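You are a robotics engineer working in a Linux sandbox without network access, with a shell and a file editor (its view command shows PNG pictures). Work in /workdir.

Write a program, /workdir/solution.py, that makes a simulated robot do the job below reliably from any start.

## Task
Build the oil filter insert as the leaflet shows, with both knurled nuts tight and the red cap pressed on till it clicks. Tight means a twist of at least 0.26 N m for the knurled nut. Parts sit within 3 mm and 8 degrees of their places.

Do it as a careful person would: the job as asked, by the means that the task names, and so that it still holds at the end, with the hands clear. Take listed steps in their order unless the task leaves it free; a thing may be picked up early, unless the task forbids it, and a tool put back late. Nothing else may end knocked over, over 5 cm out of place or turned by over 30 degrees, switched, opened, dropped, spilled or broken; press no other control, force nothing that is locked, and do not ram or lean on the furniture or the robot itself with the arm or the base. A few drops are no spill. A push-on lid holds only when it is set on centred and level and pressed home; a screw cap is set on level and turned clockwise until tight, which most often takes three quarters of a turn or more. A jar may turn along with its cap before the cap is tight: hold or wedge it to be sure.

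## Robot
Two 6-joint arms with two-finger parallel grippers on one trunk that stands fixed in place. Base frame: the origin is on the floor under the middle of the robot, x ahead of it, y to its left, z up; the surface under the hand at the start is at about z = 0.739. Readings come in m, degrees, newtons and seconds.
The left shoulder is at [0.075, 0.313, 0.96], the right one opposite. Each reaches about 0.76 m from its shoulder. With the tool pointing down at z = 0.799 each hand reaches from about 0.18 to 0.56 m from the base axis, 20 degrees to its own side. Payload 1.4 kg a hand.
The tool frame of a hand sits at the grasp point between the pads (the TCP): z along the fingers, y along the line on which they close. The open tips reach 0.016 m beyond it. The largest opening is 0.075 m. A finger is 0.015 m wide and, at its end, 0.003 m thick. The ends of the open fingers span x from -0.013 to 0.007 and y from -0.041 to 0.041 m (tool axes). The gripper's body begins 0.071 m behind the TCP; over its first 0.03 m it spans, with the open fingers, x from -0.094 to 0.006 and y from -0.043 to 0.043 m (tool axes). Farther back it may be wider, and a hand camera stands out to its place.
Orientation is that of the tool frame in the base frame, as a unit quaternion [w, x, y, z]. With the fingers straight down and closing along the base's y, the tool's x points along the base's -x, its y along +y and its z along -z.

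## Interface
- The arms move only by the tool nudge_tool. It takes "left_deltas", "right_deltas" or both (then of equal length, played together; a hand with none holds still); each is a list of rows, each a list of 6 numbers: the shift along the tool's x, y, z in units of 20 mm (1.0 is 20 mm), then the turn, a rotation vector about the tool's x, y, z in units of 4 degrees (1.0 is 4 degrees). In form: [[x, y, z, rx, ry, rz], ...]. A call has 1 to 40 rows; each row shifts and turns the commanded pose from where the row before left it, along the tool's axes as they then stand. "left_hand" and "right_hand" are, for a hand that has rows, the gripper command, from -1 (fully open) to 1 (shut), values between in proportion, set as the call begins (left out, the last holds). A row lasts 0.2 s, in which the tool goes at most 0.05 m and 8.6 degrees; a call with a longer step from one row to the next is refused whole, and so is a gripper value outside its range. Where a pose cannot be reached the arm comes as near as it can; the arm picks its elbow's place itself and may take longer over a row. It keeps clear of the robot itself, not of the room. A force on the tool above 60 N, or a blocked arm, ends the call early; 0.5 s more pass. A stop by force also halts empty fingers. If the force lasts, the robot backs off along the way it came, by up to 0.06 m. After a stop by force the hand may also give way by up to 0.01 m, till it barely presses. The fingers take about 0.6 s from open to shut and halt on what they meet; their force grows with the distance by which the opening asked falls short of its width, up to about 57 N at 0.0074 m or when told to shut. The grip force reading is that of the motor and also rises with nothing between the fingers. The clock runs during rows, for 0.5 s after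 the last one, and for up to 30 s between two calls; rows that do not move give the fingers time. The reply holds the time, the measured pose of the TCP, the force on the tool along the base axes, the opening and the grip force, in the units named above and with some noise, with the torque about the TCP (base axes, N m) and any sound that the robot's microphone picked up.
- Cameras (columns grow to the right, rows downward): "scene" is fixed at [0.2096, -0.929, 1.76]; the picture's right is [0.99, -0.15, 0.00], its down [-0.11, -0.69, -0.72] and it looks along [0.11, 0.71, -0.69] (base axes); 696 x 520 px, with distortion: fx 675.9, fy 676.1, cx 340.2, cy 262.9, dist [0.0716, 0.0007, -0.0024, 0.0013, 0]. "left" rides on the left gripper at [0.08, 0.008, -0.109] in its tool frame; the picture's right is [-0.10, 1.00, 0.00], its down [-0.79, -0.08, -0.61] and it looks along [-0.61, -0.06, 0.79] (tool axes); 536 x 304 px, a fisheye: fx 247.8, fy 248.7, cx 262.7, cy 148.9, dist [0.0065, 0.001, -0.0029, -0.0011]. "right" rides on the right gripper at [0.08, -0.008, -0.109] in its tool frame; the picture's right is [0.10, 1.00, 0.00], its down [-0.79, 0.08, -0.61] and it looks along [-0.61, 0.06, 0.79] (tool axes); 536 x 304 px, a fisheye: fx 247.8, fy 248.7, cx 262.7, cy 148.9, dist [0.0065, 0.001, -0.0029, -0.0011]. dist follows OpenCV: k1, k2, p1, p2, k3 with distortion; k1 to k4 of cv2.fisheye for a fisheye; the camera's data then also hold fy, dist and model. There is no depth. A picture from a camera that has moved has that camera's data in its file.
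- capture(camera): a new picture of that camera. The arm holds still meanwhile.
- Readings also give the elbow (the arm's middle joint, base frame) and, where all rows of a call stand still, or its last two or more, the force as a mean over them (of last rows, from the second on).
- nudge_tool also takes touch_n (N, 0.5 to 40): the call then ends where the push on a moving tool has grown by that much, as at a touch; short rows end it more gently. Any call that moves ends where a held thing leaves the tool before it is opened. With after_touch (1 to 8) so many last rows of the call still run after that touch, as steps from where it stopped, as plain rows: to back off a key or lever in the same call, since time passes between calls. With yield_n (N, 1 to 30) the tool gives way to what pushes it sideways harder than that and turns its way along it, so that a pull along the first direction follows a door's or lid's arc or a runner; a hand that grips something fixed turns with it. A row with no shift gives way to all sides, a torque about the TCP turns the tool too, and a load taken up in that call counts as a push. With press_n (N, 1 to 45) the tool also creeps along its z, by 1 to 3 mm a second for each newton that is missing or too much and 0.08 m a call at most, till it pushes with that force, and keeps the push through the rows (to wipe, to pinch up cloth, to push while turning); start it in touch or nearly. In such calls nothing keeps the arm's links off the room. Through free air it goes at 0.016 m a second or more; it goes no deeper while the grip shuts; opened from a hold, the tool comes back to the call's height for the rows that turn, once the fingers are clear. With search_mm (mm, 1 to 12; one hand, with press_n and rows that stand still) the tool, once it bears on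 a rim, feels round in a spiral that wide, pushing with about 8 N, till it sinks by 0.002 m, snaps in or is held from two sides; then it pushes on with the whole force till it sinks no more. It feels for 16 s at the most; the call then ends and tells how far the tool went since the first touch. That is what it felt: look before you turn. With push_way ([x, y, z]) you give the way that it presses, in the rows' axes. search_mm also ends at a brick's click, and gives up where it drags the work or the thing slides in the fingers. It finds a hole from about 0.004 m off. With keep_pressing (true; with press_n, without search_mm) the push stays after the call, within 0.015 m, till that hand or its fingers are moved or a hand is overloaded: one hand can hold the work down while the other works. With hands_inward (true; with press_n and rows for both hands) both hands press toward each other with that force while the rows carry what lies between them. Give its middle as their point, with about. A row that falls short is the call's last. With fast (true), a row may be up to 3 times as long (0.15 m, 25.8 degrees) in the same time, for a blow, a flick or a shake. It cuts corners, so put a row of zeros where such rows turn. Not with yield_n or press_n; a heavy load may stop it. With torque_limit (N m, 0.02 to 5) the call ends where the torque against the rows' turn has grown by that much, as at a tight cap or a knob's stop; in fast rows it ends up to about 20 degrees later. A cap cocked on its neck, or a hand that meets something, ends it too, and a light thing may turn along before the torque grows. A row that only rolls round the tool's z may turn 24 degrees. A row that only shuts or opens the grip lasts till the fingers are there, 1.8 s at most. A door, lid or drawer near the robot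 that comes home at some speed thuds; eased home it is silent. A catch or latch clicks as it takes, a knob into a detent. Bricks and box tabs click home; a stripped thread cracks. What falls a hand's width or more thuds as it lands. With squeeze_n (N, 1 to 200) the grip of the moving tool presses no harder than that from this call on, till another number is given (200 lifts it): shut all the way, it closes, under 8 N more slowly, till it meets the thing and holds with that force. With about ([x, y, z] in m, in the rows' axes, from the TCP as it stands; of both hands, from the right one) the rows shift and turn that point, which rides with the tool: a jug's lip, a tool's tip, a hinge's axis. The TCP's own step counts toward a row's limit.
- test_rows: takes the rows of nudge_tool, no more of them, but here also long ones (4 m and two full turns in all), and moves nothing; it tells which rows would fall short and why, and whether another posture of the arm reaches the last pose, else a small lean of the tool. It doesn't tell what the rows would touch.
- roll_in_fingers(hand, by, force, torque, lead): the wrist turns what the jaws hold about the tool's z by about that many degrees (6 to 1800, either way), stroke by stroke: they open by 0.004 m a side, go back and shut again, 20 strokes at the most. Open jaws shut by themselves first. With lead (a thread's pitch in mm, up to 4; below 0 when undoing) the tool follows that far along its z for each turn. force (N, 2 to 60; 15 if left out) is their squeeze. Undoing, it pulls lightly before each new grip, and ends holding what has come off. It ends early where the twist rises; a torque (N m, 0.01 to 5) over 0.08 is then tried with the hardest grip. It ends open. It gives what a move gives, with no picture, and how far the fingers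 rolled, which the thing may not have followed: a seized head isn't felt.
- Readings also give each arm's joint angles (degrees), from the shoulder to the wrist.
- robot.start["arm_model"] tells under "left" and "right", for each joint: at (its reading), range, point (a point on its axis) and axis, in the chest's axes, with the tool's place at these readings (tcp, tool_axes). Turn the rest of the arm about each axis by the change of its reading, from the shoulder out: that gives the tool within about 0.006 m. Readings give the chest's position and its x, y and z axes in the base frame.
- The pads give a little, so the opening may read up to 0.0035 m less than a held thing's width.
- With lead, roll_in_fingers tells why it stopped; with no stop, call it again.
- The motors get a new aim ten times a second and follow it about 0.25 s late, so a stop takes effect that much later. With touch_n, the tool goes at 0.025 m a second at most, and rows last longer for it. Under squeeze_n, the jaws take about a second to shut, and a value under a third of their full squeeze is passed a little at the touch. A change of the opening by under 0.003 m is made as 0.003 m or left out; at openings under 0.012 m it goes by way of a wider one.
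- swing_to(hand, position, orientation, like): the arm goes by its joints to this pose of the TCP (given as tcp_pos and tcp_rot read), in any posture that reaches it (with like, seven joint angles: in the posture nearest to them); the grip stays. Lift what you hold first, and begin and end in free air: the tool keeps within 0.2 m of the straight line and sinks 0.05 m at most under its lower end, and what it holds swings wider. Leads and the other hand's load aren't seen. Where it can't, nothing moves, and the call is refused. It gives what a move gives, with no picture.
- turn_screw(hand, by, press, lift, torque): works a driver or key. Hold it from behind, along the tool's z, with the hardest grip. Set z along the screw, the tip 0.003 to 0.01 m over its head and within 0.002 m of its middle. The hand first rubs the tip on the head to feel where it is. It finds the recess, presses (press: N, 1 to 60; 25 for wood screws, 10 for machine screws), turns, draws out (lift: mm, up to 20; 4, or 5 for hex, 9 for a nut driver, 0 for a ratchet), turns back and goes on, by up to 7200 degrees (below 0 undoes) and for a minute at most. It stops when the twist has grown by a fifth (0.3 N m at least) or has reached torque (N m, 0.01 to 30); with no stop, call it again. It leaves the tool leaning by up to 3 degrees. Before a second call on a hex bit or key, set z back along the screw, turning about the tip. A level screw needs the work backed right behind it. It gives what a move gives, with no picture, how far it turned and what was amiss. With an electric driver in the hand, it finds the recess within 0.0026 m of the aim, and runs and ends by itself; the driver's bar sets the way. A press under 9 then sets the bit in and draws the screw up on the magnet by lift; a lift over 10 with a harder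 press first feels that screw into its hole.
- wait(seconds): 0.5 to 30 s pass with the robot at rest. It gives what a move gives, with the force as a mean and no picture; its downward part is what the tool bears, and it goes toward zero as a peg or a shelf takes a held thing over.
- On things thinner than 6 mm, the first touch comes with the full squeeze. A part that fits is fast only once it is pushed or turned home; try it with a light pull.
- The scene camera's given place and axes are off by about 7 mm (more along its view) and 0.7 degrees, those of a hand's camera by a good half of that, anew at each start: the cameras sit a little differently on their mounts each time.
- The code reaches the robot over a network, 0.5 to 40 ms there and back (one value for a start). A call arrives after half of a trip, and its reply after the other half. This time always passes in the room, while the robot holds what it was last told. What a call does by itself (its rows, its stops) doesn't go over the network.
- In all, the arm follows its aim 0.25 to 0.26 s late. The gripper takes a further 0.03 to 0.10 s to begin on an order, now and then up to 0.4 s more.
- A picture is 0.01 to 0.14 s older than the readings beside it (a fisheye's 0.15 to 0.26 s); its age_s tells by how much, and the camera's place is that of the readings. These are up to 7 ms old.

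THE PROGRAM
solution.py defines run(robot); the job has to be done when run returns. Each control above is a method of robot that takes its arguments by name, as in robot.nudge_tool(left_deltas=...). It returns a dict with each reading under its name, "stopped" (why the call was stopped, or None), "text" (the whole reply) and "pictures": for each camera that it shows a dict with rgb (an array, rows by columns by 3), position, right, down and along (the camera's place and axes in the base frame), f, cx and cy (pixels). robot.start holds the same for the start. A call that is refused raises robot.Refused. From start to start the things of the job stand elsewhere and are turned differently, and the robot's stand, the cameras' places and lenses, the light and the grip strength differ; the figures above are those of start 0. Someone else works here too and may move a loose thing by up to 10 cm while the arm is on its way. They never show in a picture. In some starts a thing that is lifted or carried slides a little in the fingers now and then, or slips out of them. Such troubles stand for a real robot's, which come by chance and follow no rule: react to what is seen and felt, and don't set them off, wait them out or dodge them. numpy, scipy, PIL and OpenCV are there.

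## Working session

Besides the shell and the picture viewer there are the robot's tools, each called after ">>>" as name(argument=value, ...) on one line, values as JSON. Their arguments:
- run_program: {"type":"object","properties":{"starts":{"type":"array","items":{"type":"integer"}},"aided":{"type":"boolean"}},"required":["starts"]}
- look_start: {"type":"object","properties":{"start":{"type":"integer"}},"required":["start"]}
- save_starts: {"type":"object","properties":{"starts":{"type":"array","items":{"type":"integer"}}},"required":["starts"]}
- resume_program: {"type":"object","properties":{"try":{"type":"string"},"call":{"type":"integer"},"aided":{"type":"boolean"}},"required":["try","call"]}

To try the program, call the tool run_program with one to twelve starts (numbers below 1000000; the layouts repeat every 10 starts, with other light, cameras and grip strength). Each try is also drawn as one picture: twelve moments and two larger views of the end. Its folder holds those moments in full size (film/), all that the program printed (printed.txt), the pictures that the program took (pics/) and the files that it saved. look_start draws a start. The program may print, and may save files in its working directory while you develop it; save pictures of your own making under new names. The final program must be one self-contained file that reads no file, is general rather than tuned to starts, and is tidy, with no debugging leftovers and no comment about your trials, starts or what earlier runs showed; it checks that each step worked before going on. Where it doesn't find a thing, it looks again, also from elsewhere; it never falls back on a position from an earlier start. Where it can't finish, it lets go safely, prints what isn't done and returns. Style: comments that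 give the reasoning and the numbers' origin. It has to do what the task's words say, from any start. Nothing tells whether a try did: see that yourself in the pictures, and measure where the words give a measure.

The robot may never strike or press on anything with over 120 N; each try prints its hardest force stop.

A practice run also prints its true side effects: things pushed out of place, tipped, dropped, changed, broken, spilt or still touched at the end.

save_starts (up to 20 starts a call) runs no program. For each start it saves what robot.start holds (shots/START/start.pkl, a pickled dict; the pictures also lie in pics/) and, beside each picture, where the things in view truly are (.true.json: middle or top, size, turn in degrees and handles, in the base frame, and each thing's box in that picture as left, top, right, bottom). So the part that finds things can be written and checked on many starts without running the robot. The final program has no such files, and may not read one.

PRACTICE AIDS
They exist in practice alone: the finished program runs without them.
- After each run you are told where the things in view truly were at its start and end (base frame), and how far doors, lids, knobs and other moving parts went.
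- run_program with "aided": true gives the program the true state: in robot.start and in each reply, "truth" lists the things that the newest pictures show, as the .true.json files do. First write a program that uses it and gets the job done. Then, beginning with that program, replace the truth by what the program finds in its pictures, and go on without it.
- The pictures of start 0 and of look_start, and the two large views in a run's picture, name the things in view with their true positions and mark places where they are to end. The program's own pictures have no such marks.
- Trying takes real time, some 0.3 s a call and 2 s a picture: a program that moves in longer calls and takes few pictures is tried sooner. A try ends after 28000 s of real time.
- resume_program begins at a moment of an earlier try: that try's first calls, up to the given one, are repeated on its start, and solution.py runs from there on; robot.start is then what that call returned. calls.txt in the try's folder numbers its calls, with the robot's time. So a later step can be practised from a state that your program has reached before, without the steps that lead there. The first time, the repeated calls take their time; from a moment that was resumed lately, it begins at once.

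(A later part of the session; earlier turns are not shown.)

```bash
cd /workdir; cat src/c_parts.py src/d_hand.py src/e_model.py
```

```text
# ---------------------------------------------------------------- the kit
# For clearance, what stands on the bench is a set of posts: upright boxes with rounded corners,
# as rows of x, y, yaw, half length, half width, rounding radius and top.

def post(centre, radius, top, half=(0, 0), yaw=0.0):
    return np.array([[centre[0], centre[1], yaw, *half, radius, top]])


def ball_row(a, b, radius, count):
    return np.c_[np.linspace(a, b, count), np.full(count, radius)]


class Shape:
    """A part that is round about its z axis, measured in mm from its lowest point.

    sections are (from z, to z, radius there, radius here), circles are (z, radius) of the rims and
    colour borders that show, bores are (z, radius) of dark holes; more is any further outline.
    face is the height of the edges by which it is searched for, holds are the heights at which
    the fingers may take it, with their tips above floor, period is the turn after which it looks
    and fits the same, and tilts are the angles of its axis at which it can rest on a flat top.
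    """

    def __init__(self, name, sections, circles=(), bores=(), more=(), sides=None,
                 face=0, holds=(), floor=0, period=0, tilts=(0,), paint=None, close_up=None):
        self.name, self.face, self.holds, self.period = name, face * MM, np.array(holds) * MM, period * DEG
        self.sections, self.floor, self.paint = np.array(sections, float) * MM, floor * MM, paint
        self.sides = self.sections if sides is None else self.sections[list(sides)]
        self.height, self.radius = self.sections[:, 1].max(), self.sections[:, 2:].max()
        edges = [circle_edge(r * MM, z * MM) for z, r in circles]
        edges += [circle_edge(r * MM, z * MM, brighter=1) for z, r in bores]
        self.edges = np.vstack(edges + list(more) + [np.zeros((0, 10))])
        self.close_up = self.edges if close_up is None else np.vstack(close_up)
        self.balls = np.vstack([self.section_balls(*section) for section in self.sections])
        self.rests = [self.resting(tilt * DEG) for tilt in tilts]

    def resting(self, tilt):
        """The pose with that tilt in which the middle is over the origin and the lowest point at 0."""
        lowest = (self.sections[:, :2] * np.cos(tilt) - self.sections[:, 2:] * np.sin(tilt)).min()
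        return pose([-self.height / 2 * np.sin(tilt), 0, -lowest], turn(1, tilt))

    @staticmethod
    def section_balls(low, high, *radii):
        radius, half = max(radii), (high - low) / 2
        if half >= radius:
            return ball_row((low + radius) * EZ, (high - radius) * EZ, radius, int(2 * half / radius))
        half = max(half, 3 * MM)
        centres = np.vstack([ring(r, int(r / (2 * MM)) + 3, low + half)
                             for r in np.arange(radius - half, 0, -16 * MM)] + [(low + half) * EZ])
        return np.c_[centres, np.full(len(centres), half)]

    def width_at(self, z):
        """What the pads, 8 mm to either side of z, close on."""
        low, high = self.sections[:, :2].T
        return 2 * self.sections[(low < z + 8 * MM) & (high > z - 8 * MM), 2:].max()

    def columns(self, T, grow=0.0):
        low, high, radius = self.sections[:, 0], self.sections[:, 1], self.sections[:, 2:]
        radius = radius.max(1) if grow >= 0 else radius.min(1)
        return np.c_[T[:3, 3] + np.outer(low - grow, T[:3, 2]), np.tile(T[:3, 2], (len(low), 1)),
                     high - low + 2 * grow, radius + grow]

    def posts(self, T):
        axis, rows = T[:3, 2], []
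        level = norm(axis[:2])
        for low, high, *radii in self.sections:
            middle, half = point(T, (low + high) / 2 * EZ), (high - low) / 2
            top = middle[2] + half * abs(axis[2]) + max(radii) * level
            # Seen from above, a leaning cylinder is a box whose corners are the rounder the steeper it is.
            corner = max(radii) * abs(axis[2])
            rows.append(post(middle, corner, top, (half * level, max(radii) - corner),
                             np.arctan2(axis[1], axis[0])))
        return np.vstack(rows)

    def outline(self, view, T, others=()):
        """The edges that show in the view with the thing at T among other columns."""
        eye = point(inv(T), view.eye)
        far, bearing = np.hypot(eye[0], eye[1]) + 1e-9, np.arctan2(eye[1], eye[0])
        edges = [self.close_up if norm(eye) < 0.27 else self.edges]
        for low, high, r0, r1 in self.sides:
            grazing = (r0 + (eye[2] - low) * (r1 - r0) / (high - low)) / far
            for side in (-1, 1) if abs(grazing) < 0.9 else ():
                out = turn(2, bearing + side * np.arccos(grazing))[:, 0]
                edges.append(line_edge(out * r0 + EZ * low, out * r1 + EZ * high, out))
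        outline = carried(T, np.vstack(edges))
        hiding = np.vstack([self.columns(T, -0.15 * MM), np.reshape(others, (-1, 8))])
        return outline[view.sees(outline[:, :3], hiding)]

    def tint(self, views, T, others=()):
        """About 1 where the views show the shape's paint, if it has any, with the thing at T."""
        if self.paint is None:
            return 1.0
        spots, hue = apply(T, self.paint[0]), self.paint[1]
        light = np.vstack([sample(v.light, v.pixels(spots))[v.sees(spots, others)] for v in views] + [np.ones(3)])
        return np.median(np.log(light + DARKNESS) @ hue)


class Block(Shape):
    """A rack: a box on the bench, with its half sides and its top in mm."""

    def __init__(self, name, half, top, period):
        self.half = np.array(half) * MM
        super().__init__(name, [(0, top, min(half), min(half))], more=[box_edge(self.half, top * MM)],
                         sides=[], face=top, period=period)

    def posts(self, T):
        return post(T[:3, 3], 0, self.height, self.half, yaw_of(T))


class Thing:
    """A shape at its pose T. It has to rise by depth to come free of what it sits in or on; on
    the way down, the close fit begins at the height mouth."""

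    def __init__(self, shape, T, depth=0.0, mouth=None):
        self.shape, self.T, self.depth, self.mouth = shape, T, depth, depth if mouth is None else mouth

    @property
    def place(self):
        return self.T[:3, 3]

    @property
    def middle(self):
        return point(self.T, self.shape.height / 2 * EZ)


def gear_teeth():
    """24 teeth between the radii of 23 and 27 mm; the first is 4.5 degrees from the square's axis."""
    angles = (15 * np.arange(24)[:, None] + 4.5 + [-4.7, -1.7, 1.7, 4.7]).ravel() * DEG
    corners = turn(2, angles)[:, :, 0] * np.tile([23, 27, 27, 23], 24)[:, None] * MM + 14 * MM * EZ
    along = unit(np.roll(corners, -1, 0) - corners)
    return np.c_[(np.roll(corners, -1, 0) + corners) / 2, along, np.cross(along, EZ), np.zeros(96)]


def square_edges(levels):
    """The edges of each face of a square post, given as (z, half side) in mm."""
    edges = []
    for (low, a), (high, b) in zip(levels, levels[1:]):
        corners = np.array([[a, -a, low], [a, a, low], [b, b, high], [b, -b, high]]) * MM
        out = unit(np.array([high - low, 0, a - b]))
        edges += [line_edge(corners[k - 1], corners[k], out, 0, 0.7 * MM) for k in range(3)]
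    return np.vstack([carried(upright(0 * EZ, yaw * DEG), np.vstack(edges)) for yaw in range(0, 360, 90)])


# Weights for the logarithms of red, green and blue light. They give 1 for a pale red cap and for
# the plate's yellow rings, and about 0 for grey steel; wood and brass give about 0 with RED, too.
RED, YELLOW = np.array([1, -1.6, 0.6]) / 1.3, np.array([0.5, 0.5, -1]) / 1.1
DISC_TOP, CAP_LEVEL = 40 * MM, 178 * MM
PITCH_RADIUS = 60 * MM
STATIONS = ring(PITCH_RADIUS, 10, phase=np.pi / 2)[:, :2]
ROD_PLACES, SOCKETS = STATIONS[[0, 5]], STATIONS[[1, 2, 3, 4, 6, 7, 8, 9]]
BASE = Shape("base", [(8, 40, 78, 78)], circles=[(40, 78)], bores=[(40, 12.5)], sides=[],
             more=[circle_edge(8.5 * MM, DISC_TOP, s, 1) for s in SOCKETS])
BASE_FOOT = Block("base", (90, 90), 8, 90)
ROD = Shape("rod", [(0, 116, 4, 4), (116, 122, 4, 2)], circles=[(122, 2)])
RACK = Block("candle rack", (52.7, 52.7), 24, 90)
HOLDER = Block("shaft holder", (26, 84), 32, 180)
BUSH = Shape("bush", [(0, 2, 10, 12), (2, 17, 12, 12), (17, 29, 18, 17.6)], sides=[1, 2],
             circles=[(2, 12), (17, 18), (29, 17.6)], bores=[(29, 8.4)], face=29, holds=[23], floor=17,
             tilts=[0, 180, 90, 68])
SHAFT = Shape("shaft", [(0, 26, 7, 7), (26, 32, 12, 12), (32, 106, 9, 9), (106, 138, 7, 7),
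                        (138, 151, 6, 6), (151, 161, 2.5, 2.5)], sides=[0, 1, 2, 3],
              circles=[(26, 12), (32, 12), (106, 9), (138, 7)], holds=[70, 92, 122], period=90, tilts=[92.5])
SQUARE = square_edges([(1, 5), (12, 5), (15, 2.5)])  # the shaft's, from the level of the gear's foot
CANDLE = Shape("candle", [(0, 16, 8, 8), (16, 24, 11, 11), (24, 108, 10.5, 10.5), (108, 116, 11, 11),
                          (116, 119, 7, 7), (119, 127, 7, 3)],
               circles=[(16, 11), (24, 11), (108, 11), (116, 11), (116, 7), (127, 3)], holds=[78, 98, 112],
               tilts=[90])
TUBE = Shape("tube", [(0, 100, 8, 8)], circles=[(0, 8), (100, 8)], bores=[(100, 5.2)], 
             holds=[50, 70, 83, 94], tilts=[90])
PLATE = Shape("top plate", [(0, 6, 75, 75), (6, 22, 17.5, 17.5)], circles=[(6, 75), (22, 17.5)],
              bores=[(22, 7.6)], sides=[1], face=6, holds=[15], floor=6, period=180,
              more=[circle_edge(7.6 * MM, 6 * MM, s) for s in SOCKETS]
              + [circle_edge(r * MM, 6 * MM, s) for s in ROD_PLACES for r in (4.6, 9.3)],
              paint=(np.vstack([ring(7 * MM, 6, 6 * MM) + [*s, 0] for s in ROD_PLACES]), YELLOW))
NUT = Shape("nut", [(0, 4, 10, 10), (4, 16, 12.8, 12.8)], circles=[(0, 10), (4, 12.8), (16, 12.8)],
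            bores=[(16, 4.2)], sides=[1], face=16, holds=[9], tilts=[0, 180, 90])
GEAR_HOLE = box_edge((5.7 * MM, 5.7 * MM), 14 * MM, 1, 0.8 * MM)
GEAR = Shape("gear", [(0, 14, 27, 27)], circles=[(14, 24)], sides=[], face=14, holds=[8], period=90,
             more=[GEAR_HOLE], close_up=[GEAR_HOLE, gear_teeth()])
CAP = Shape("cap", [(0, 13, 9, 9), (13, 15, 9, 7)], circles=[(0, 9), (13, 9)], sides=[0], face=13, holds=[8],
            paint=(ring(5 * MM, 8, 15 * MM), RED), tilts=[0, 180, 90])
STOWAGE = {  # what each rack holds: shape, where its foot is, and how deep it sits, in mm
    RACK: [(CANDLE, (x, y, 8), 16) for x in (-28, 28) for y in (-28, 28)],
    HOLDER: [(SHAFT, (0, 0, 6), 26), (TUBE, (0, -58, 32), 23), (TUBE, (0, 58, 32), 23)]}
WEIGHTS = {BUSH: 1.2, SHAFT: 2.4, CANDLE: 0.8, TUBE: 0.9, PLATE: 3.0, NUT: 0.5, GEAR: 1.9, CAP: 0.0}  # newtons
STEPS = [  # the leaflet's: shape, places (the far candles first), and foot, depth and mouth in mm
    (BUSH, [(0, 0)], 23, 17, 17), (SHAFT, [(0, 0)], 26, 26, 26),
    (CANDLE, SOCKETS[np.argsort(-SOCKETS[:, 0])], 24, 16, 16), (TUBE, ROD_PLACES, 40, 122, 122),
    (PLATE, [(0, 0)], 140, 47, 35), (NUT, ROD_PLACES, 152.3, 9.7, 9.7),
    (GEAR, [(0, 0)], 162.5, 24.5, 12), (CAP, [(0, 0)], CAP_LEVEL / MM, 9, 9)]
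KIT = {RACK: 2, HOLDER: 1, **{shape: len(places) for shape, places, *_ in STEPS}}


# ---------------------------------------------------------------- the hand
# Tool frame, mm. The spans are those of the robot's description; the fingers' taper, the
# camera's stalk and the motor were measured in pictures of one hand taken by the other.

OPEN = 75 * MM
FINGER = np.array([  # corners of one finger: x, thickness from the pad outward, z
    [4, 0, 16], [-3, -0.6, 16], [4, 2, 16], [-3, 2, 16], [7, 0, 8], [7, 3, 8], [7, 23, -54],
    [7, 23, -66], [7, 3, -66], [-90, 3, -66], [-90, 23, -66], [-90, 3, -60], [-90, 23, -60]]) * MM
FINGERTIP = np.array([4, 0, 16]) * MM  # the edge with which the shut, leaning hand touches a level top
BODY = grid([-94, 7], [-43, 43], [-60, -125]) * MM
FINGER_EDGES = np.array([  # the edges of a finger that the hand's camera sees against the room
    [[7, 2.4, 11], [7, 5.9, -8]], [[7, 6.6, -14], [7, 15.1, -34]], [[-8, -0.6, 9], [-52, 2.6, -36]]]) * MM


def hand_blockers(width, camera):
    """Fingers and body as convex pieces (rows of plane equations) in the camera's frame."""
    pieces = [(FINGER + EY * width / 2) * [1, side, 1] for side in (-1, 1)] + [BODY]
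    planes = [ConvexHull(apply(inv(camera), corners)).equations for corners in pieces]
    return [np.unique(p.round(6), axis=0) - [0, 0, 0, 0.5 * MM] for p in planes]


def finger_outline(width):
    edges = []
    for side in (-1, 1):
        for (a, b), out in zip(FINGER_EDGES, (1, 1, -1)):
            a, b = ((p + EY * width / 2) * [1, side, 1] for p in (a, b))
            edges.append(line_edge(a, b, EY * side * out, 1, 1.5 * MM))
    return np.vstack(edges)


# For clearance the hand is a set of balls: rows of x, y, z and radius.
FINGER_BALLS = np.vstack([  # z, thickness there, and the x of both edges
    ball_row([front - t / 2, t / 2, z], [back + t / 2, t / 2, z], t / 2, count)
    for z, t, front, back, count in [
        (14.5, 3, 5, -4, 2), (9, 3.2, 7, -9, 3), (2, 4.4, 7, -16, 4), (-6, 5.8, 7, -24, 5),
        (-15, 7.5, 7, -33, 5), (-25, 11, 7, -43, 5), (-36, 16, 7, -56, 5), (-52, 23, 7, -95, 7)]]) * MM
BODY_BALLS = np.vstack(
    [ball_row([1, -38, z], [1, 38, z], 6, 7) for z in (-70, -95)]                    # the rail's edges
    + [ball_row([x, -28, -84], [x, 28, -84], 18, 3) for x in (-15, -46, -78)]        # the rail
    + [ball_row([-44, 0, -120], [-44, 0, -170], 38, 3),                              # the motors
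       ball_row([0, 0, -122], [66, 0, -122], 10, 6),                                 # the stalk
       ball_row([88, -9, -120], [88, 9, -120], 17, 3)]) * MM                         # the camera


def hand_balls(width):
    finger = FINGER_BALLS + [0, width / 2, 0, 0]
    return np.vstack([finger, finger * [1, -1, 1, 1], BODY_BALLS])

# ---------------------------------------------------------------- calibration

class ArmModel:
    """Where an arm's tool and camera truly are in the world, given its joint readings.

    Unknown are the arm's stand (6), the zero of each joint (6), the camera's place on the tool (6)
    and the sag of the pitch joints (3). They are fitted to sightings of the base and the fingers.
    """
    SPREAD = np.r_[[60 * MM] * 2, 12 * MM, [0.5 * DEG] * 2, 6 * DEG, [1 * DEG] * 3, [3 * DEG] * 3,
                   [5 * MM] * 3, [0.6 * DEG] * 3, [1.5 * DEG] * 3]
    PLAY = 0.07 * DEG  # what stays unexplained at each joint, from one posture to the next

    def __init__(self, stand, mount):
        self.given_stand, self.given_mount = stand, mount
        self.x, self.sightings, self.fingers = np.zeros(21), [], []
        self.trim, self.trim_at = np.zeros(6), np.zeros(6)
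        self.solve()

    def bend(self, q):
        """True joint angles less their readings. The trim only holds near where it was seen."""
        bend = self.x[6:12] + self.trim * np.exp(-((q - self.trim_at) ** 2).sum(-1, keepdims=True)
                                                 / (12 * DEG) ** 2)
        bend[..., 1:4] += self.x[18:] * sag_levers(q)
        return bend

    def links(self, q):
        T, points, axes = chain(q + self.bend(q))
        return self.stand @ T, apply(self.stand, points), axes @ self.stand[:3, :3].T

    def tool(self, q):
        return self.links(q)[0]

    def camera(self, q):
        return self.tool(q) @ self.mount

    def joints(self, T):
        """The readings at which the tool is at T, and the least room that a joint then has."""
        true = joints_for(inv(self.stand) @ T)
        q = true - self.bend(true - self.x[6:12])
        # The elbow is straight at 14 degrees. Toward there the readings stray from this model by up
        # to 1 cm, beginning ten degrees sooner for each degree by which the wrist's pitch reads off.
        stretched = max(22 * DEG, 19 * DEG + 10 * self.x[9], 10 * DEG - 10 * self.x[9])
        elbow = np.minimum(q, true)[..., 2] - min(stretched, 70 * DEG)
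        return q, np.minimum(np.minimum(q - JOINT_LOW, JOINT_HIGH - q).min(-1), elbow / 3)

    def rates(self, q):
        """How the base would seem to move with each unknown (6 x 21), and the covariance of
        that motion which comes from the joints' play."""
        T, points, axes = self.links(q)
        joints = motion_per_joint(points, axes, 0)
        frames = ((np.eye(3), self.stand[:3, 3]), (T[:3, :3], point(T, self.mount[:3, 3])))
        stand, mount = (np.c_[np.vstack([R, 0 * R]), motion_per_joint(at, R.T, 0)] for R, at in frames)
        J = np.c_[stand, joints, mount, joints[:, 1:4] * sag_levers(q)]
        return J, joints @ joints.T * self.PLAY ** 2

    def base_belief(self, q):
        J, play = self.rates(q)
        return np.linalg.inv(J @ self.covariance @ J.T + 2 * play + np.eye(6) * 1e-8)

    def news(self, q):
        """How much a sighting of the base from q would tell."""
        J, play = self.rates(q)
        play += np.eye(6) * 1e-7
        return np.linalg.slogdet(J @ self.covariance @ J.T + play)[1] - np.linalg.slogdet(play)[1]

    def add_base(self, q, camera, fit):
        self.sightings.append((q, inv(camera) @ fit.T, fit.H, fit.g))
        self.solve()

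    def add_fingers(self, camera, fit):
        self.fingers.append((inv(camera) @ fit.T, fit.H, fit.g))
        self.solve()

    def solve(self):
        self.trim = np.zeros(6)
        for _ in range(3):
            self.stand = moved(self.given_stand, self.x[:6])
            self.mount = moved(self.given_mount, self.x[12:18])
            A = np.diag(self.SPREAD ** -2)
            b = A @ self.x
            for seen, H, g in self.fingers:
                J = np.c_[np.zeros((6, 12)), np.eye(6), np.zeros((6, 3))]
                J[:3, 15:18] = np.cross(np.eye(3), -self.mount[:3, 3]).T
                soft = np.linalg.inv(np.eye(6) + H @ FINGER_DOUBT)
                A += J.T @ soft @ H @ J
                b += J.T @ soft @ (H @ offset(self.mount @ seen, np.eye(4)) + g)
            for q, seen, H, g in self.sightings:
                J, play = self.rates(q)
                soft = np.linalg.inv(np.eye(6) + H @ play)
                pull = soft @ (H @ offset(self.camera(q) @ seen, np.eye(4)) + g)
                A += J.T @ soft @ H @ J
                b += J.T @ pull
            self.covariance = np.linalg.inv(A)
            self.x = self.x - self.covariance @ b
        if self.sightings:
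            self.trim, self.trim_at = -self.PLAY ** 2 * J[:, 6:12].T @ pull, q


FINGER_DOUBT = np.diag(np.r_[0.3 * MM, 0.2 * MM, 0.7 * MM, [0.25 * DEG] * 3] ** 2)


def coarse_base(view, reach):
    """The base's rough pose, at most reach from the world's origin, by its nine dark holes."""
    holes = np.c_[np.vstack([SOCKETS, [0, 0]]), np.full(9, DISC_TOP)]
    radii = np.array([0, 1, 1, 1, 1]) * np.r_[[12.5] * 8, 20][:, None] * MM
    spots = holes[:, None] + radii[..., None] * ring(1.0, 4)[[0, 0, 1, 2, 3]]
    side = np.arange(-reach, reach + MM, 3 * MM)
    shifts = grid(side, side, [0.0])
    grey = cv2.GaussianBlur(view.light.mean(2), (0, 0), 1.2) + DARKNESS
    best = (-np.inf, None)
    for yaw, nearer in itertools.product(np.arange(-15, 16, 5) * DEG, (-0.08, 0, 0.08)):
        T = upright(nearer * view.eye, yaw)
        light = sample(grey, view.pixels(apply(T, spots) + shifts[:, None, None]))
        score = np.clip(1 - light[..., 0] / np.sort(light[..., 1:])[..., 1], -0.5, 1).mean(1)
        if score.max() > best[0]:
            best = (score.max(), shifted(T, shifts[score.argmax()]))
    return best[1]
```

```bash
cd /workdir; cat src/f_arm.py src/g_space.py src/i_plan.py
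```

```text
# ---------------------------------------------------------------- one arm

class Arm:
    """Moves one arm in the world. Postures q are joint readings, with the right arm's signs."""
    ROW_SHIFT, ROW_TURN = 28 * MM, 6 * DEG  # well inside a row's limits of 50 mm and 8.6 degrees
    # Friction lets a motor trail its aim by up to SLACK, and its gears let the link trail the
    # motor by up to LASH. Both were measured by moving the joints to and fro.
    SLACK = np.array([0.12, 0.3, 0.2, 0.17, 0.17, 0.15]) * DEG
    LASH = np.array([0.115, 0, 0, 0, 0.07, 0.04]) * DEG
    STIFFNESS = np.array([80, 80, 80, 10, 10, 10])  # N m per radian, from torque against deflection
    REST = 3  # still rows at the end of a move; with fewer the arm is still swinging when read

    def __init__(self, robot, name, world):
        self.robot, self.name, self.side = robot, name, 1 if name == "left" else -1
        self.foot = np.array(robot.start["chest position"]) + [0.06, 0.3 * self.side, 0]
        self.lash, self.opening = np.zeros(6), OPEN
        self.load = 0.0  # the upward force on the held thing, or with the fingertips, that the aim allows for
        self.heard = ""
        self.read(robot.start)
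        self.forget_aim()
        self.first_picture = robot.start["pictures"][name]
        mount = inv(self.read_pose) @ given_pose(self.first_picture)
        self.model = ArmModel(pose(self.foot - world), mount)
        self.held, self.grip = None, None  # the thing in the fingers, and its pose in the tool's frame

    def read(self, reply):
        """Takes in a reply. Joint angles and tool pose are both rounded, so they are merged."""
        self.reply = reply
        self.width = reply[self.name + "_width"]
        self.heard += reply.get("heard") or ""
        w, *xyz = reply[self.name + "_tcp_rot"]
        self.read_pose = pose(reply[self.name + "_tcp_pos"], Rotation.from_quat([*xyz, w]).as_matrix())
        q = np.delete(reply[self.name + "_joint angles"], 2) * DEG
        if self.side > 0:
            q = q * [-1, 1, 1, 1, -1, -1] + [0, 0, 0, 0, np.pi, 0]
        T, points, axes = chain(q)
        J = motion_per_joint(points, axes, T[:3, 3])
        rounding = np.diag(np.r_[[0.1 * MM] * 3, [0.04 * DEG] * 3] ** 2) / (0.035 * DEG) ** 2
        self.motors = q + J.T @ np.linalg.solve(J @ J.T + rounding, offset(self.read_pose, shifted(T, self.foot)))

    @property
    def q(self):
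        return self.motors - self.lash

    @property
    def lead(self):
        return self.slack + self.lash

    @property
    def tool(self):
        return self.model.tool(self.q)

    @property
    def carried(self):
        return self.tool @ self.grip

    def send(self, postures, opening=None, **options):
        """One row for each posture. Tells whether a torque limit ended the move."""
        if opening is not None:
            self.opening = opening
            options[self.name + "_hand"] = float(np.clip(1 - 2 * opening / OPEN, -1, 1))
        for first in range(0, len(postures), 40):
            part = np.vstack([self.aim, postures[first:first + 40]])
            T = chain(part)[0]
            steps = inv(T[:-1]) @ T[1:]
            rows = np.c_[steps[:, :3, 3] / (20 * MM), rot_log(steps[:, :3, :3]) / (4 * DEG)]
            options[self.name + "_deltas"] = rows.round(5).tolist()
            before = self.motors
            try:
                self.read(self.robot.nudge_tool(**options))
            except self.robot.Refused as refusal:
                raise Trouble(f"the {self.name} arm refused a move: {refusal}") from refusal
            self.take_up(part, before)
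            stopped = self.reply["stopped"]
            if stopped:
                self.forget_aim()
            self.check_hold()
            if stopped and "torque_limit" not in options:
                raise Trouble(f"the {self.name} arm was {stopped}")
            if stopped:
                return True
        return False

    def check_hold(self):
        if self.held and self.width < 6 * MM:
            name, self.held, self.load = self.held.shape.name, None, 0.0
            raise Trouble(f"the {name} slipped out of the fingers")

    def take_up(self, aims, before):
        """Keeps track of slack and lash along a path of aims, which moved the motors from before."""
        path = []
        for aim in aims[1:]:
            self.aim, self.slack = aim, np.clip(self.slack + aim - self.aim, -self.SLACK, self.SLACK)
            path.append(aim - self.slack)
        for step in np.diff([before, *(path - path[-1] + self.motors)], axis=0):
            self.lash = np.clip(self.lash + step, -self.LASH, self.LASH)

    def forget_aim(self):
        """After a stop, the robot aims at where the arm is."""
        self.aim, (self.slack, self.droop) = self.motors, np.zeros((2, 6))
        self.load = max(self.load, 0.0)

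    def strain(self, q):
        """How far the soft joints give way to the load at the posture q."""
        T, points, axes = self.model.links(q)
        at = point(T @ self.grip, self.held.shape.height / 2 * EZ) if self.held else point(T, FINGERTIP)
        return motion_per_joint(points, axes, at)[2] * self.load / self.STIFFNESS

    @property
    def meant(self):
        """The posture that the aim stands for; droop is by how much the arm misses it."""
        return self.aim - self.lead - self.strain(self.q)

    @property
    def target(self):
        """Where the tool would be if nothing but the load acted on it."""
        return self.model.tool(self.meant - self.droop)

    def bear(self, load, step=1.0):
        """Takes up a load by step newtons a row, without moving. A load below 0 presses down."""
        rows, unloaded = int(abs(load - self.load) / step) + 2, self.aim - self.strain(self.q)
        self.load = load
        ramp = list(np.linspace(self.aim, unloaded + self.strain(self.q), rows))
        return self.send(ramp[1:] + ramp[-1:] * self.REST)

    def push(self, force):
        """Presses down with that force for a moment. Kept up, more than 30 N count as a blocked arm."""
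        load, unloaded = self.load, self.aim - self.strain(self.q)
        self.load = -force
        peak, self.load = unloaded + self.strain(self.q), load
        self.send(self.rows_to(self.aim, peak) + [peak] + self.rows_to(peak, self.aim) + [self.aim] * self.REST)

    def rest(self, rows=1, **options):
        return self.send([self.aim] * rows, **options)

    def rows_to(self, a, b):
        """Postures from a to b that start and end gently."""
        T = chain(np.linspace(a, b, 9))[0]
        steps = inv(T[:-1]) @ T[1:]
        count = 8 * max(norm(steps[:, :3, 3], axis=1).max() / self.ROW_SHIFT,
                        norm(rot_log(steps[:, :3, :3]), axis=1).max() / self.ROW_TURN)
        speed = np.r_[0.3, 0.7, np.ones(int(count)), 0.7, 0.3]
        return list(a + np.outer(np.cumsum(speed) / speed.sum(), b - a))

    def follow(self, corners, **options):
        """Goes through free air by way of these postures."""
        corners = [self.aim, *(q + self.strain(q) for q in corners)]
        rows = [q for a, b in zip(corners, corners[1:]) for q in self.rows_to(a, b)]
        self.send(rows + rows[-1:] * self.REST, **options)
        if abs(self.q - self.meant).max() > 4 * DEG:
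            self.forget_aim()
            raise Trouble(f"the {self.name} arm fell short")
        # The robot's own aim is not told, and rounding lets this copy of it drift.
        self.aim = self.aim + (0.1 if self.held else 0.4) * (self.q - self.meant)
        self.droop = self.meant - self.q

    def line(self, T, start, step):
        """Poses along the straight line from the pose start to T."""
        d = offset(T, start)
        count = int(max(norm(d[:3]) / step, norm(d[3:]) / self.ROW_TURN) + 0.999) or 1
        return [moved(start, d * k / count) for k in range(1, count + 1)]

    def trace(self, poses, **options):
        """Takes the tool through the poses, one a row, with the aim leading by the dead band."""
        q, room = self.model.joints(np.array([self.target, *poses]))
        if room[1:].min() < min(room[0], 0) - 1 * DEG:
            raise Trouble(f"the {self.name} arm does not reach there")
        rows, lead, most = [], self.lead, self.SLACK + self.LASH
        for posture, step in zip(q[1:], np.diff(q, axis=0)):
            lead = np.clip(lead + 8 * step, -most, most)
            rows.append(self.meant + posture - q[0] + lead + self.strain(posture))
        return self.send(rows + rows[-1:] * self.REST, **options)

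    def glide(self, T, step=8 * MM, **options):
        """Goes along a straight line to T, by at most step a row."""
        return self.trace(self.line(T, self.target, step), **options)

    def approach(self, T, legs, back=None):
        """Glides to T through free air. Every call ends half a millimetre off at random, so the
        droop is averaged over stops at these distances (mm) before T; going back would add slack."""
        back = unit(self.target[:3, 3] - T[:3, 3]) if back is None else back
        for count, left in enumerate((*legs, 0)):
            self.glide(shifted(T, back * left * MM))
            self.droop = self.droop + (self.meant - self.q - self.droop) / (1.4 + 0.5 * count)

    def view(self, picture):
        return View(picture, self.model.camera(self.q), hand_blockers(self.width, self.model.mount))

    def look(self):
        """A new picture. It is a quarter of a second old, so the arm first stands that long."""
        self.read(self.robot.wait(seconds=0.5))
        self.check_hold()
        return self.view(self.robot.capture(camera=self.name)["pictures"][self.name])

    def balls(self, q, width, loaded=True):
        """The hand, the arm's links and the held thing as balls in the world, for each posture."""
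        T, points, _ = self.model.links(q)
        own = hand_balls(width)
        if self.held and loaded:
            load = self.held.shape.balls
            own = np.vstack([own, np.c_[apply(self.grip, load[:, :3]), load[:, 3]]])
        centres = np.concatenate([apply(T, own[:, :3]), LINK_BALLS @ points[..., 1:5, :]], -2)
        return centres, np.r_[own[:, 3], [45 * MM] * len(LINK_BALLS)]


# Balls on the links, as blends of shoulder, elbow, wrist and the hand's hub.
LINK_BALLS = np.vstack([np.linspace([0.4, 0.6, 0, 0], [0, 1, 0, 0], 2),
                        np.linspace([0, 0.8, 0.2, 0], [0, 0, 1, 0], 5), [0, 0, 0.5, 0.5]])


# ---------------------------------------------------------------- clearance and routes

def post_gaps(centres, radii, posts):
    """The least gap between each set of balls (sets x balls x 3) and each post, up to 4 cm."""
    gaps = np.full((len(centres), len(posts)), 40 * MM)
    x, y, z = np.moveaxis(centres.astype(np.float32), -1, 0)
    reach = (radii + 40 * MM).astype(np.float32)
    for k, (px, py, yaw, length, width, radius, top) in enumerate(posts.tolist()):
        size = reach + (radius + np.hypot(length, width))
        i, j = np.nonzero((z - reach < top) & (abs(x - px) < size) & (abs(y - py) < size))
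        if len(i):
            dx, dy, up = x[i, j] - px, y[i, j] - py, z[i, j] - top
            u = abs(dx * np.cos(yaw) + dy * np.sin(yaw)) - length
            v = abs(dy * np.cos(yaw) - dx * np.sin(yaw)) - width
            out = corner_gap(u, v) - radius
            np.minimum.at(gaps[:, k], i, corner_gap(out, up) - radii[j])
    return gaps


def corner_gap(u, v):
    return np.hypot(np.maximum(u, 0), np.maximum(v, 0)) + np.minimum(np.maximum(u, v), 0)


class Space:
    """The room that an arm has among the posts and beside the other arm."""
    APART = 30 * MM  # the robot stops short of its own limbs at about half of this

    def __init__(self, arm, posts, other=None, loaded=True):
        self.arm, self.posts, self.other, self.loaded = arm, posts, other, loaded
        self.others = None
        if other:
            centres, radii = other.balls(other.q, other.width)
            self.others = centres[radii > 7 * MM], radii[radii > 7 * MM] + self.APART

    def beside(self, thing):
        return Space(self.arm, np.vstack([self.posts, thing.shape.posts(thing.T)]), self.other, False)

    def gaps(self, q, width):
        """For each posture: the gap to each post, under the fingers, under the rest, to the other arm."""
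        centres, radii = self.arm.balls(q, width, self.loaded)
        under = centres[..., 2] - radii
        fingers = 2 * len(FINGER_BALLS)
        apart = np.full(len(q), 40 * MM)
        if self.others:
            big = radii > 7 * MM
            between = cdist(centres[:, big].reshape(-1, 3), self.others[0]) - self.others[1]
            apart = (between.min(1).reshape(len(q), -1) - radii[big]).min(1)
        return np.c_[post_gaps(centres, radii, self.posts), under[:, :fingers].min(1),
                     under[:, fingers:].min(1), apart]

    def clearance(self, q, width):
        return self.gaps(np.atleast_2d(q), width).min(1)

    def route(self, goal, width, rng):
        """Corner postures of a short clear way to goal, as wide as can be had, or None.

        Near its two ends the way may be as tight as these ends are."""
        ends = np.array([self.arm.q, goal])
        tight = self.clearance(ends, width) - 2 * MM

        def advance(a, b):
            """How much of the straight leg from a to b is clear (0 to 1)."""
            leg = np.linspace(a, b, int(stride(a, b) / (8 * MM)) + 3)[1:]
            wanted = np.minimum((tight + 0.1 * stride(leg[:, None], ends)).min(1), margin * MM)
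            return np.logical_and.accumulate(self.clearance(leg, width) >= wanted).mean()

        for count, margin in ((30, 22), (100, 14), (250, 9), (700, 5)):
            way = joined_trees(ends, self.cloud(ends, count, rng), advance)
            if way:
                return shortened(shortened(way[::-1], advance)[::-1], advance)[1:]
        return None

    def cloud(self, ends, count, rng):
        """Postures straight above and behind the two ends, and count more about the way between."""
        poses = [shifted(T, (up * EZ - back * unit(T[:3, 2] * [1, 1, 0])) * MM)
                 for back, up in grid([0, 30, 90], [170, 100, 45]) for T in self.arm.model.tool(ends)]
        T = self.arm.model.tool(ends[0] + np.outer(rng.uniform(-0.3, 1.3, count).clip(0, 1), ends[1] - ends[0]))
        size = rng.uniform(0.3, 1, (count, 1))
        shift = rng.uniform([-0.16, -0.1, -0.03], [0.05, 0.1, 0.25], (count, 3)) * size
        swing = Rotation.from_rotvec(rng.normal([0, -0.2, 0], [0.2, 0.3, 0.4], (count, 3)) * size)
        q, room = self.arm.model.joints(np.vstack([poses, pose(T[:, :3, 3] + shift, swing.as_matrix() @ T[:, :3, :3])]))
        return q[room > 1 * DEG]


def stride(a, b):
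    """About how far the hand goes between two postures."""
    return norm((a - b) * [0.55, 0.5, 0.45, 0.28, 0.22, 0.14], axis=-1)


def joined_trees(ends, cloud, advance):
    """Grows a tree of clear legs from each end, by turns toward the cloud and toward each other."""
    def grow(tree, target):
        branch = tree[np.argmin(stride(np.array([branch[-1] for branch in tree]), target))]
        share = advance(branch[-1], target)
        if share > 0:
            branch = branch + [branch[-1] + (target - branch[-1]) * (1 if share == 1 else 0.8 * share)]
            tree.append(branch)
        return branch, share == 1

    trees = [[[end]] for end in ends]
    for target, side in itertools.product([ends[1], *cloud], (0, 1)):
        branch, _ = grow(trees[side], target)
        other, met = grow(trees[1 - side], branch[-1])
        if met:
            return (branch + other[-2::-1])[::1 - 2 * side]
    return None


def shortened(way, advance):
    """The way with each corner put as far along it as a clear leg reaches."""
    marks = [way[0]] + [q for a, b in zip(way, way[1:]) for q in np.linspace(a, b, int(stride(a, b) / 0.06) + 2)[1:]]
    kept = [0]
    while kept[-1] < len(marks) - 1:
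        at = kept[-1]
        kept.append(next((k for k in range(len(marks) - 1, at + 1, -1) if advance(marks[at], marks[k]) == 1), at + 1))
    return [marks[k] for k in kept]


# ---------------------------------------------------------------- choosing grasps
# A grasp is given by the height along the part, the lean from its axis, and the spin about it.

LEANS, SPINS = np.arange(-175, 181, 5) * DEG, np.arange(48) * 7.5 * DEG
WIDE, NARROW = 6.5 * MM, 4 * MM  # gap between each open finger and the part: on taking, on letting go
FREE = 8 * MM  # how far above what it sat in a part begins and ends its way
BRISK = 12 * MM  # a row's step where a part slides in its seat


def grasp_poses(shape):
    """Tool poses in the part's frame (holds x leans x spins)."""
    poses, along, beside = [], np.cos(LEANS), abs(np.sin(LEANS))
    for hold in shape.holds:
        # Near its top, a part is taken by the middle of the finger's tip; lower down, by the whole
        # pad. From the side, the tips end short of the bench on which it may lie.
        beyond = np.where(beside > 0.85, np.minimum(shape.width_at(hold) / 2 - (2 + 2 * abs(along)) * MM, 8 * MM),
                          8 * MM if hold > shape.height - 16 * MM else 14 * MM)
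        tip = beyond * abs(along) + 5 * MM * beside + 2.5 * MM
        height = np.where(along > 0, np.maximum(hold, shape.floor + tip), np.minimum(hold, shape.height - tip))
        back = pose(MM * EX + np.outer(beyond - FINGERTIP[2], EZ))
        poses.append(pose(height[:, None, None] * EZ, attitude(SPINS, LEANS[:, None])) @ back[:, None])
    return np.array(poses)


def discomfort(gaps, room):
    """0 with 6 mm to spare all round and 10 degrees at each joint; about 1 for each that is used up."""
    cost = (np.clip(1 - gaps / (6 * MM), 0, None) ** 2).sum(-1) + np.clip(1 - room / (10 * DEG), 0, None) ** 2
    return np.where((gaps.min(-1) > 0.5 * MM) & (room > 0), cost, np.inf)


def rate_poses(space, tools, rise, opening, leeway=0.0):
    """The cost of each tool pose, from which the tool also has to go straight up by rise."""
    cost = np.full(tools.shape[:-2], np.inf)
    fit = tools[..., 2, 2] < -np.cos(68 * DEG)
    q, room = space.arm.model.joints(tools[fit])
    room = np.minimum(room, space.arm.model.joints(shifted(tools[fit], rise * EZ))[1])
    fit[fit] = room > 0
    if fit.any():
        q = q[room > 0]
        # The wrist is calibrated best about its middle.
        twist = 0.04 * ((q[:, 4] - np.pi / 2) ** 2 + q[:, 5] ** 2)
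        cost[fit] = discomfort(space.gaps(q, opening) + leeway, room[room > 0]) + twist
    return cost


def rate_grasps(space, thing, gap):
    """The cost of each grasp on a thing where it is, or where it is to go."""
    shape = thing.shape
    space = space.beside(thing)
    return np.array([rate_poses(space, thing.T @ tools, thing.depth + FREE, shape.width_at(hold) + 2 * gap)
                     for hold, tools in zip(shape.holds, grasp_poses(shape))])


def best_grasp(shape, taking, leaving):
    """The cost and the index of the grasp that suits both taking and leaving a part best."""
    alike = round(2 * np.pi / shape.period) if shape.period else len(SPINS)
    leaving = np.tile(leaving.reshape(*leaving.shape[:2], alike, -1).min(2), alike)
    # A steep hand sees the part's foot and hardly sags. A low hold gives that foot a short
    # lever, and leaves a part that slides some length to slide on.
    holds = shape.holds[:, None, None]
    cost = taking + leaving + (LEANS[:, None] - 15 * DEG) ** 2 + 4 * holds + 0.2 * (holds > shape.height - 20 * MM)
    return cost.min(), np.unravel_index(cost.argmin(), cost.shape)


def way_out(space, T, opening):
    """A pose straight behind or above T at which the open fingers are well clear of everything."""
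    start = space.clearance(space.arm.model.joints(T)[0], opening)[0]
    lengths, options = np.arange(5, 101, 5) * MM, []
    for up, back in ((1, 0), (1, 1), (0, 1), (-0.4, 1)):
        poses = shifted(T, lengths[:, None] * unit(up * EZ - back * T[:3, 2]))
        q, room = space.arm.model.joints(poses)
        gaps = space.clearance(q, opening)
        open_way = np.logical_and.accumulate((room > 0) & (gaps > min(start, 4 * MM) - MM))
        merit = np.minimum(gaps, 15 * MM) - 0.1 * abs(lengths - 45 * MM) + 0.01 * np.minimum(room, 5 * DEG)
        options += zip(merit[open_way], poses[open_way])
    if not options:
        raise Trouble("the hand has no way out")
    return max(options, key=lambda option: option[0])[1]
```

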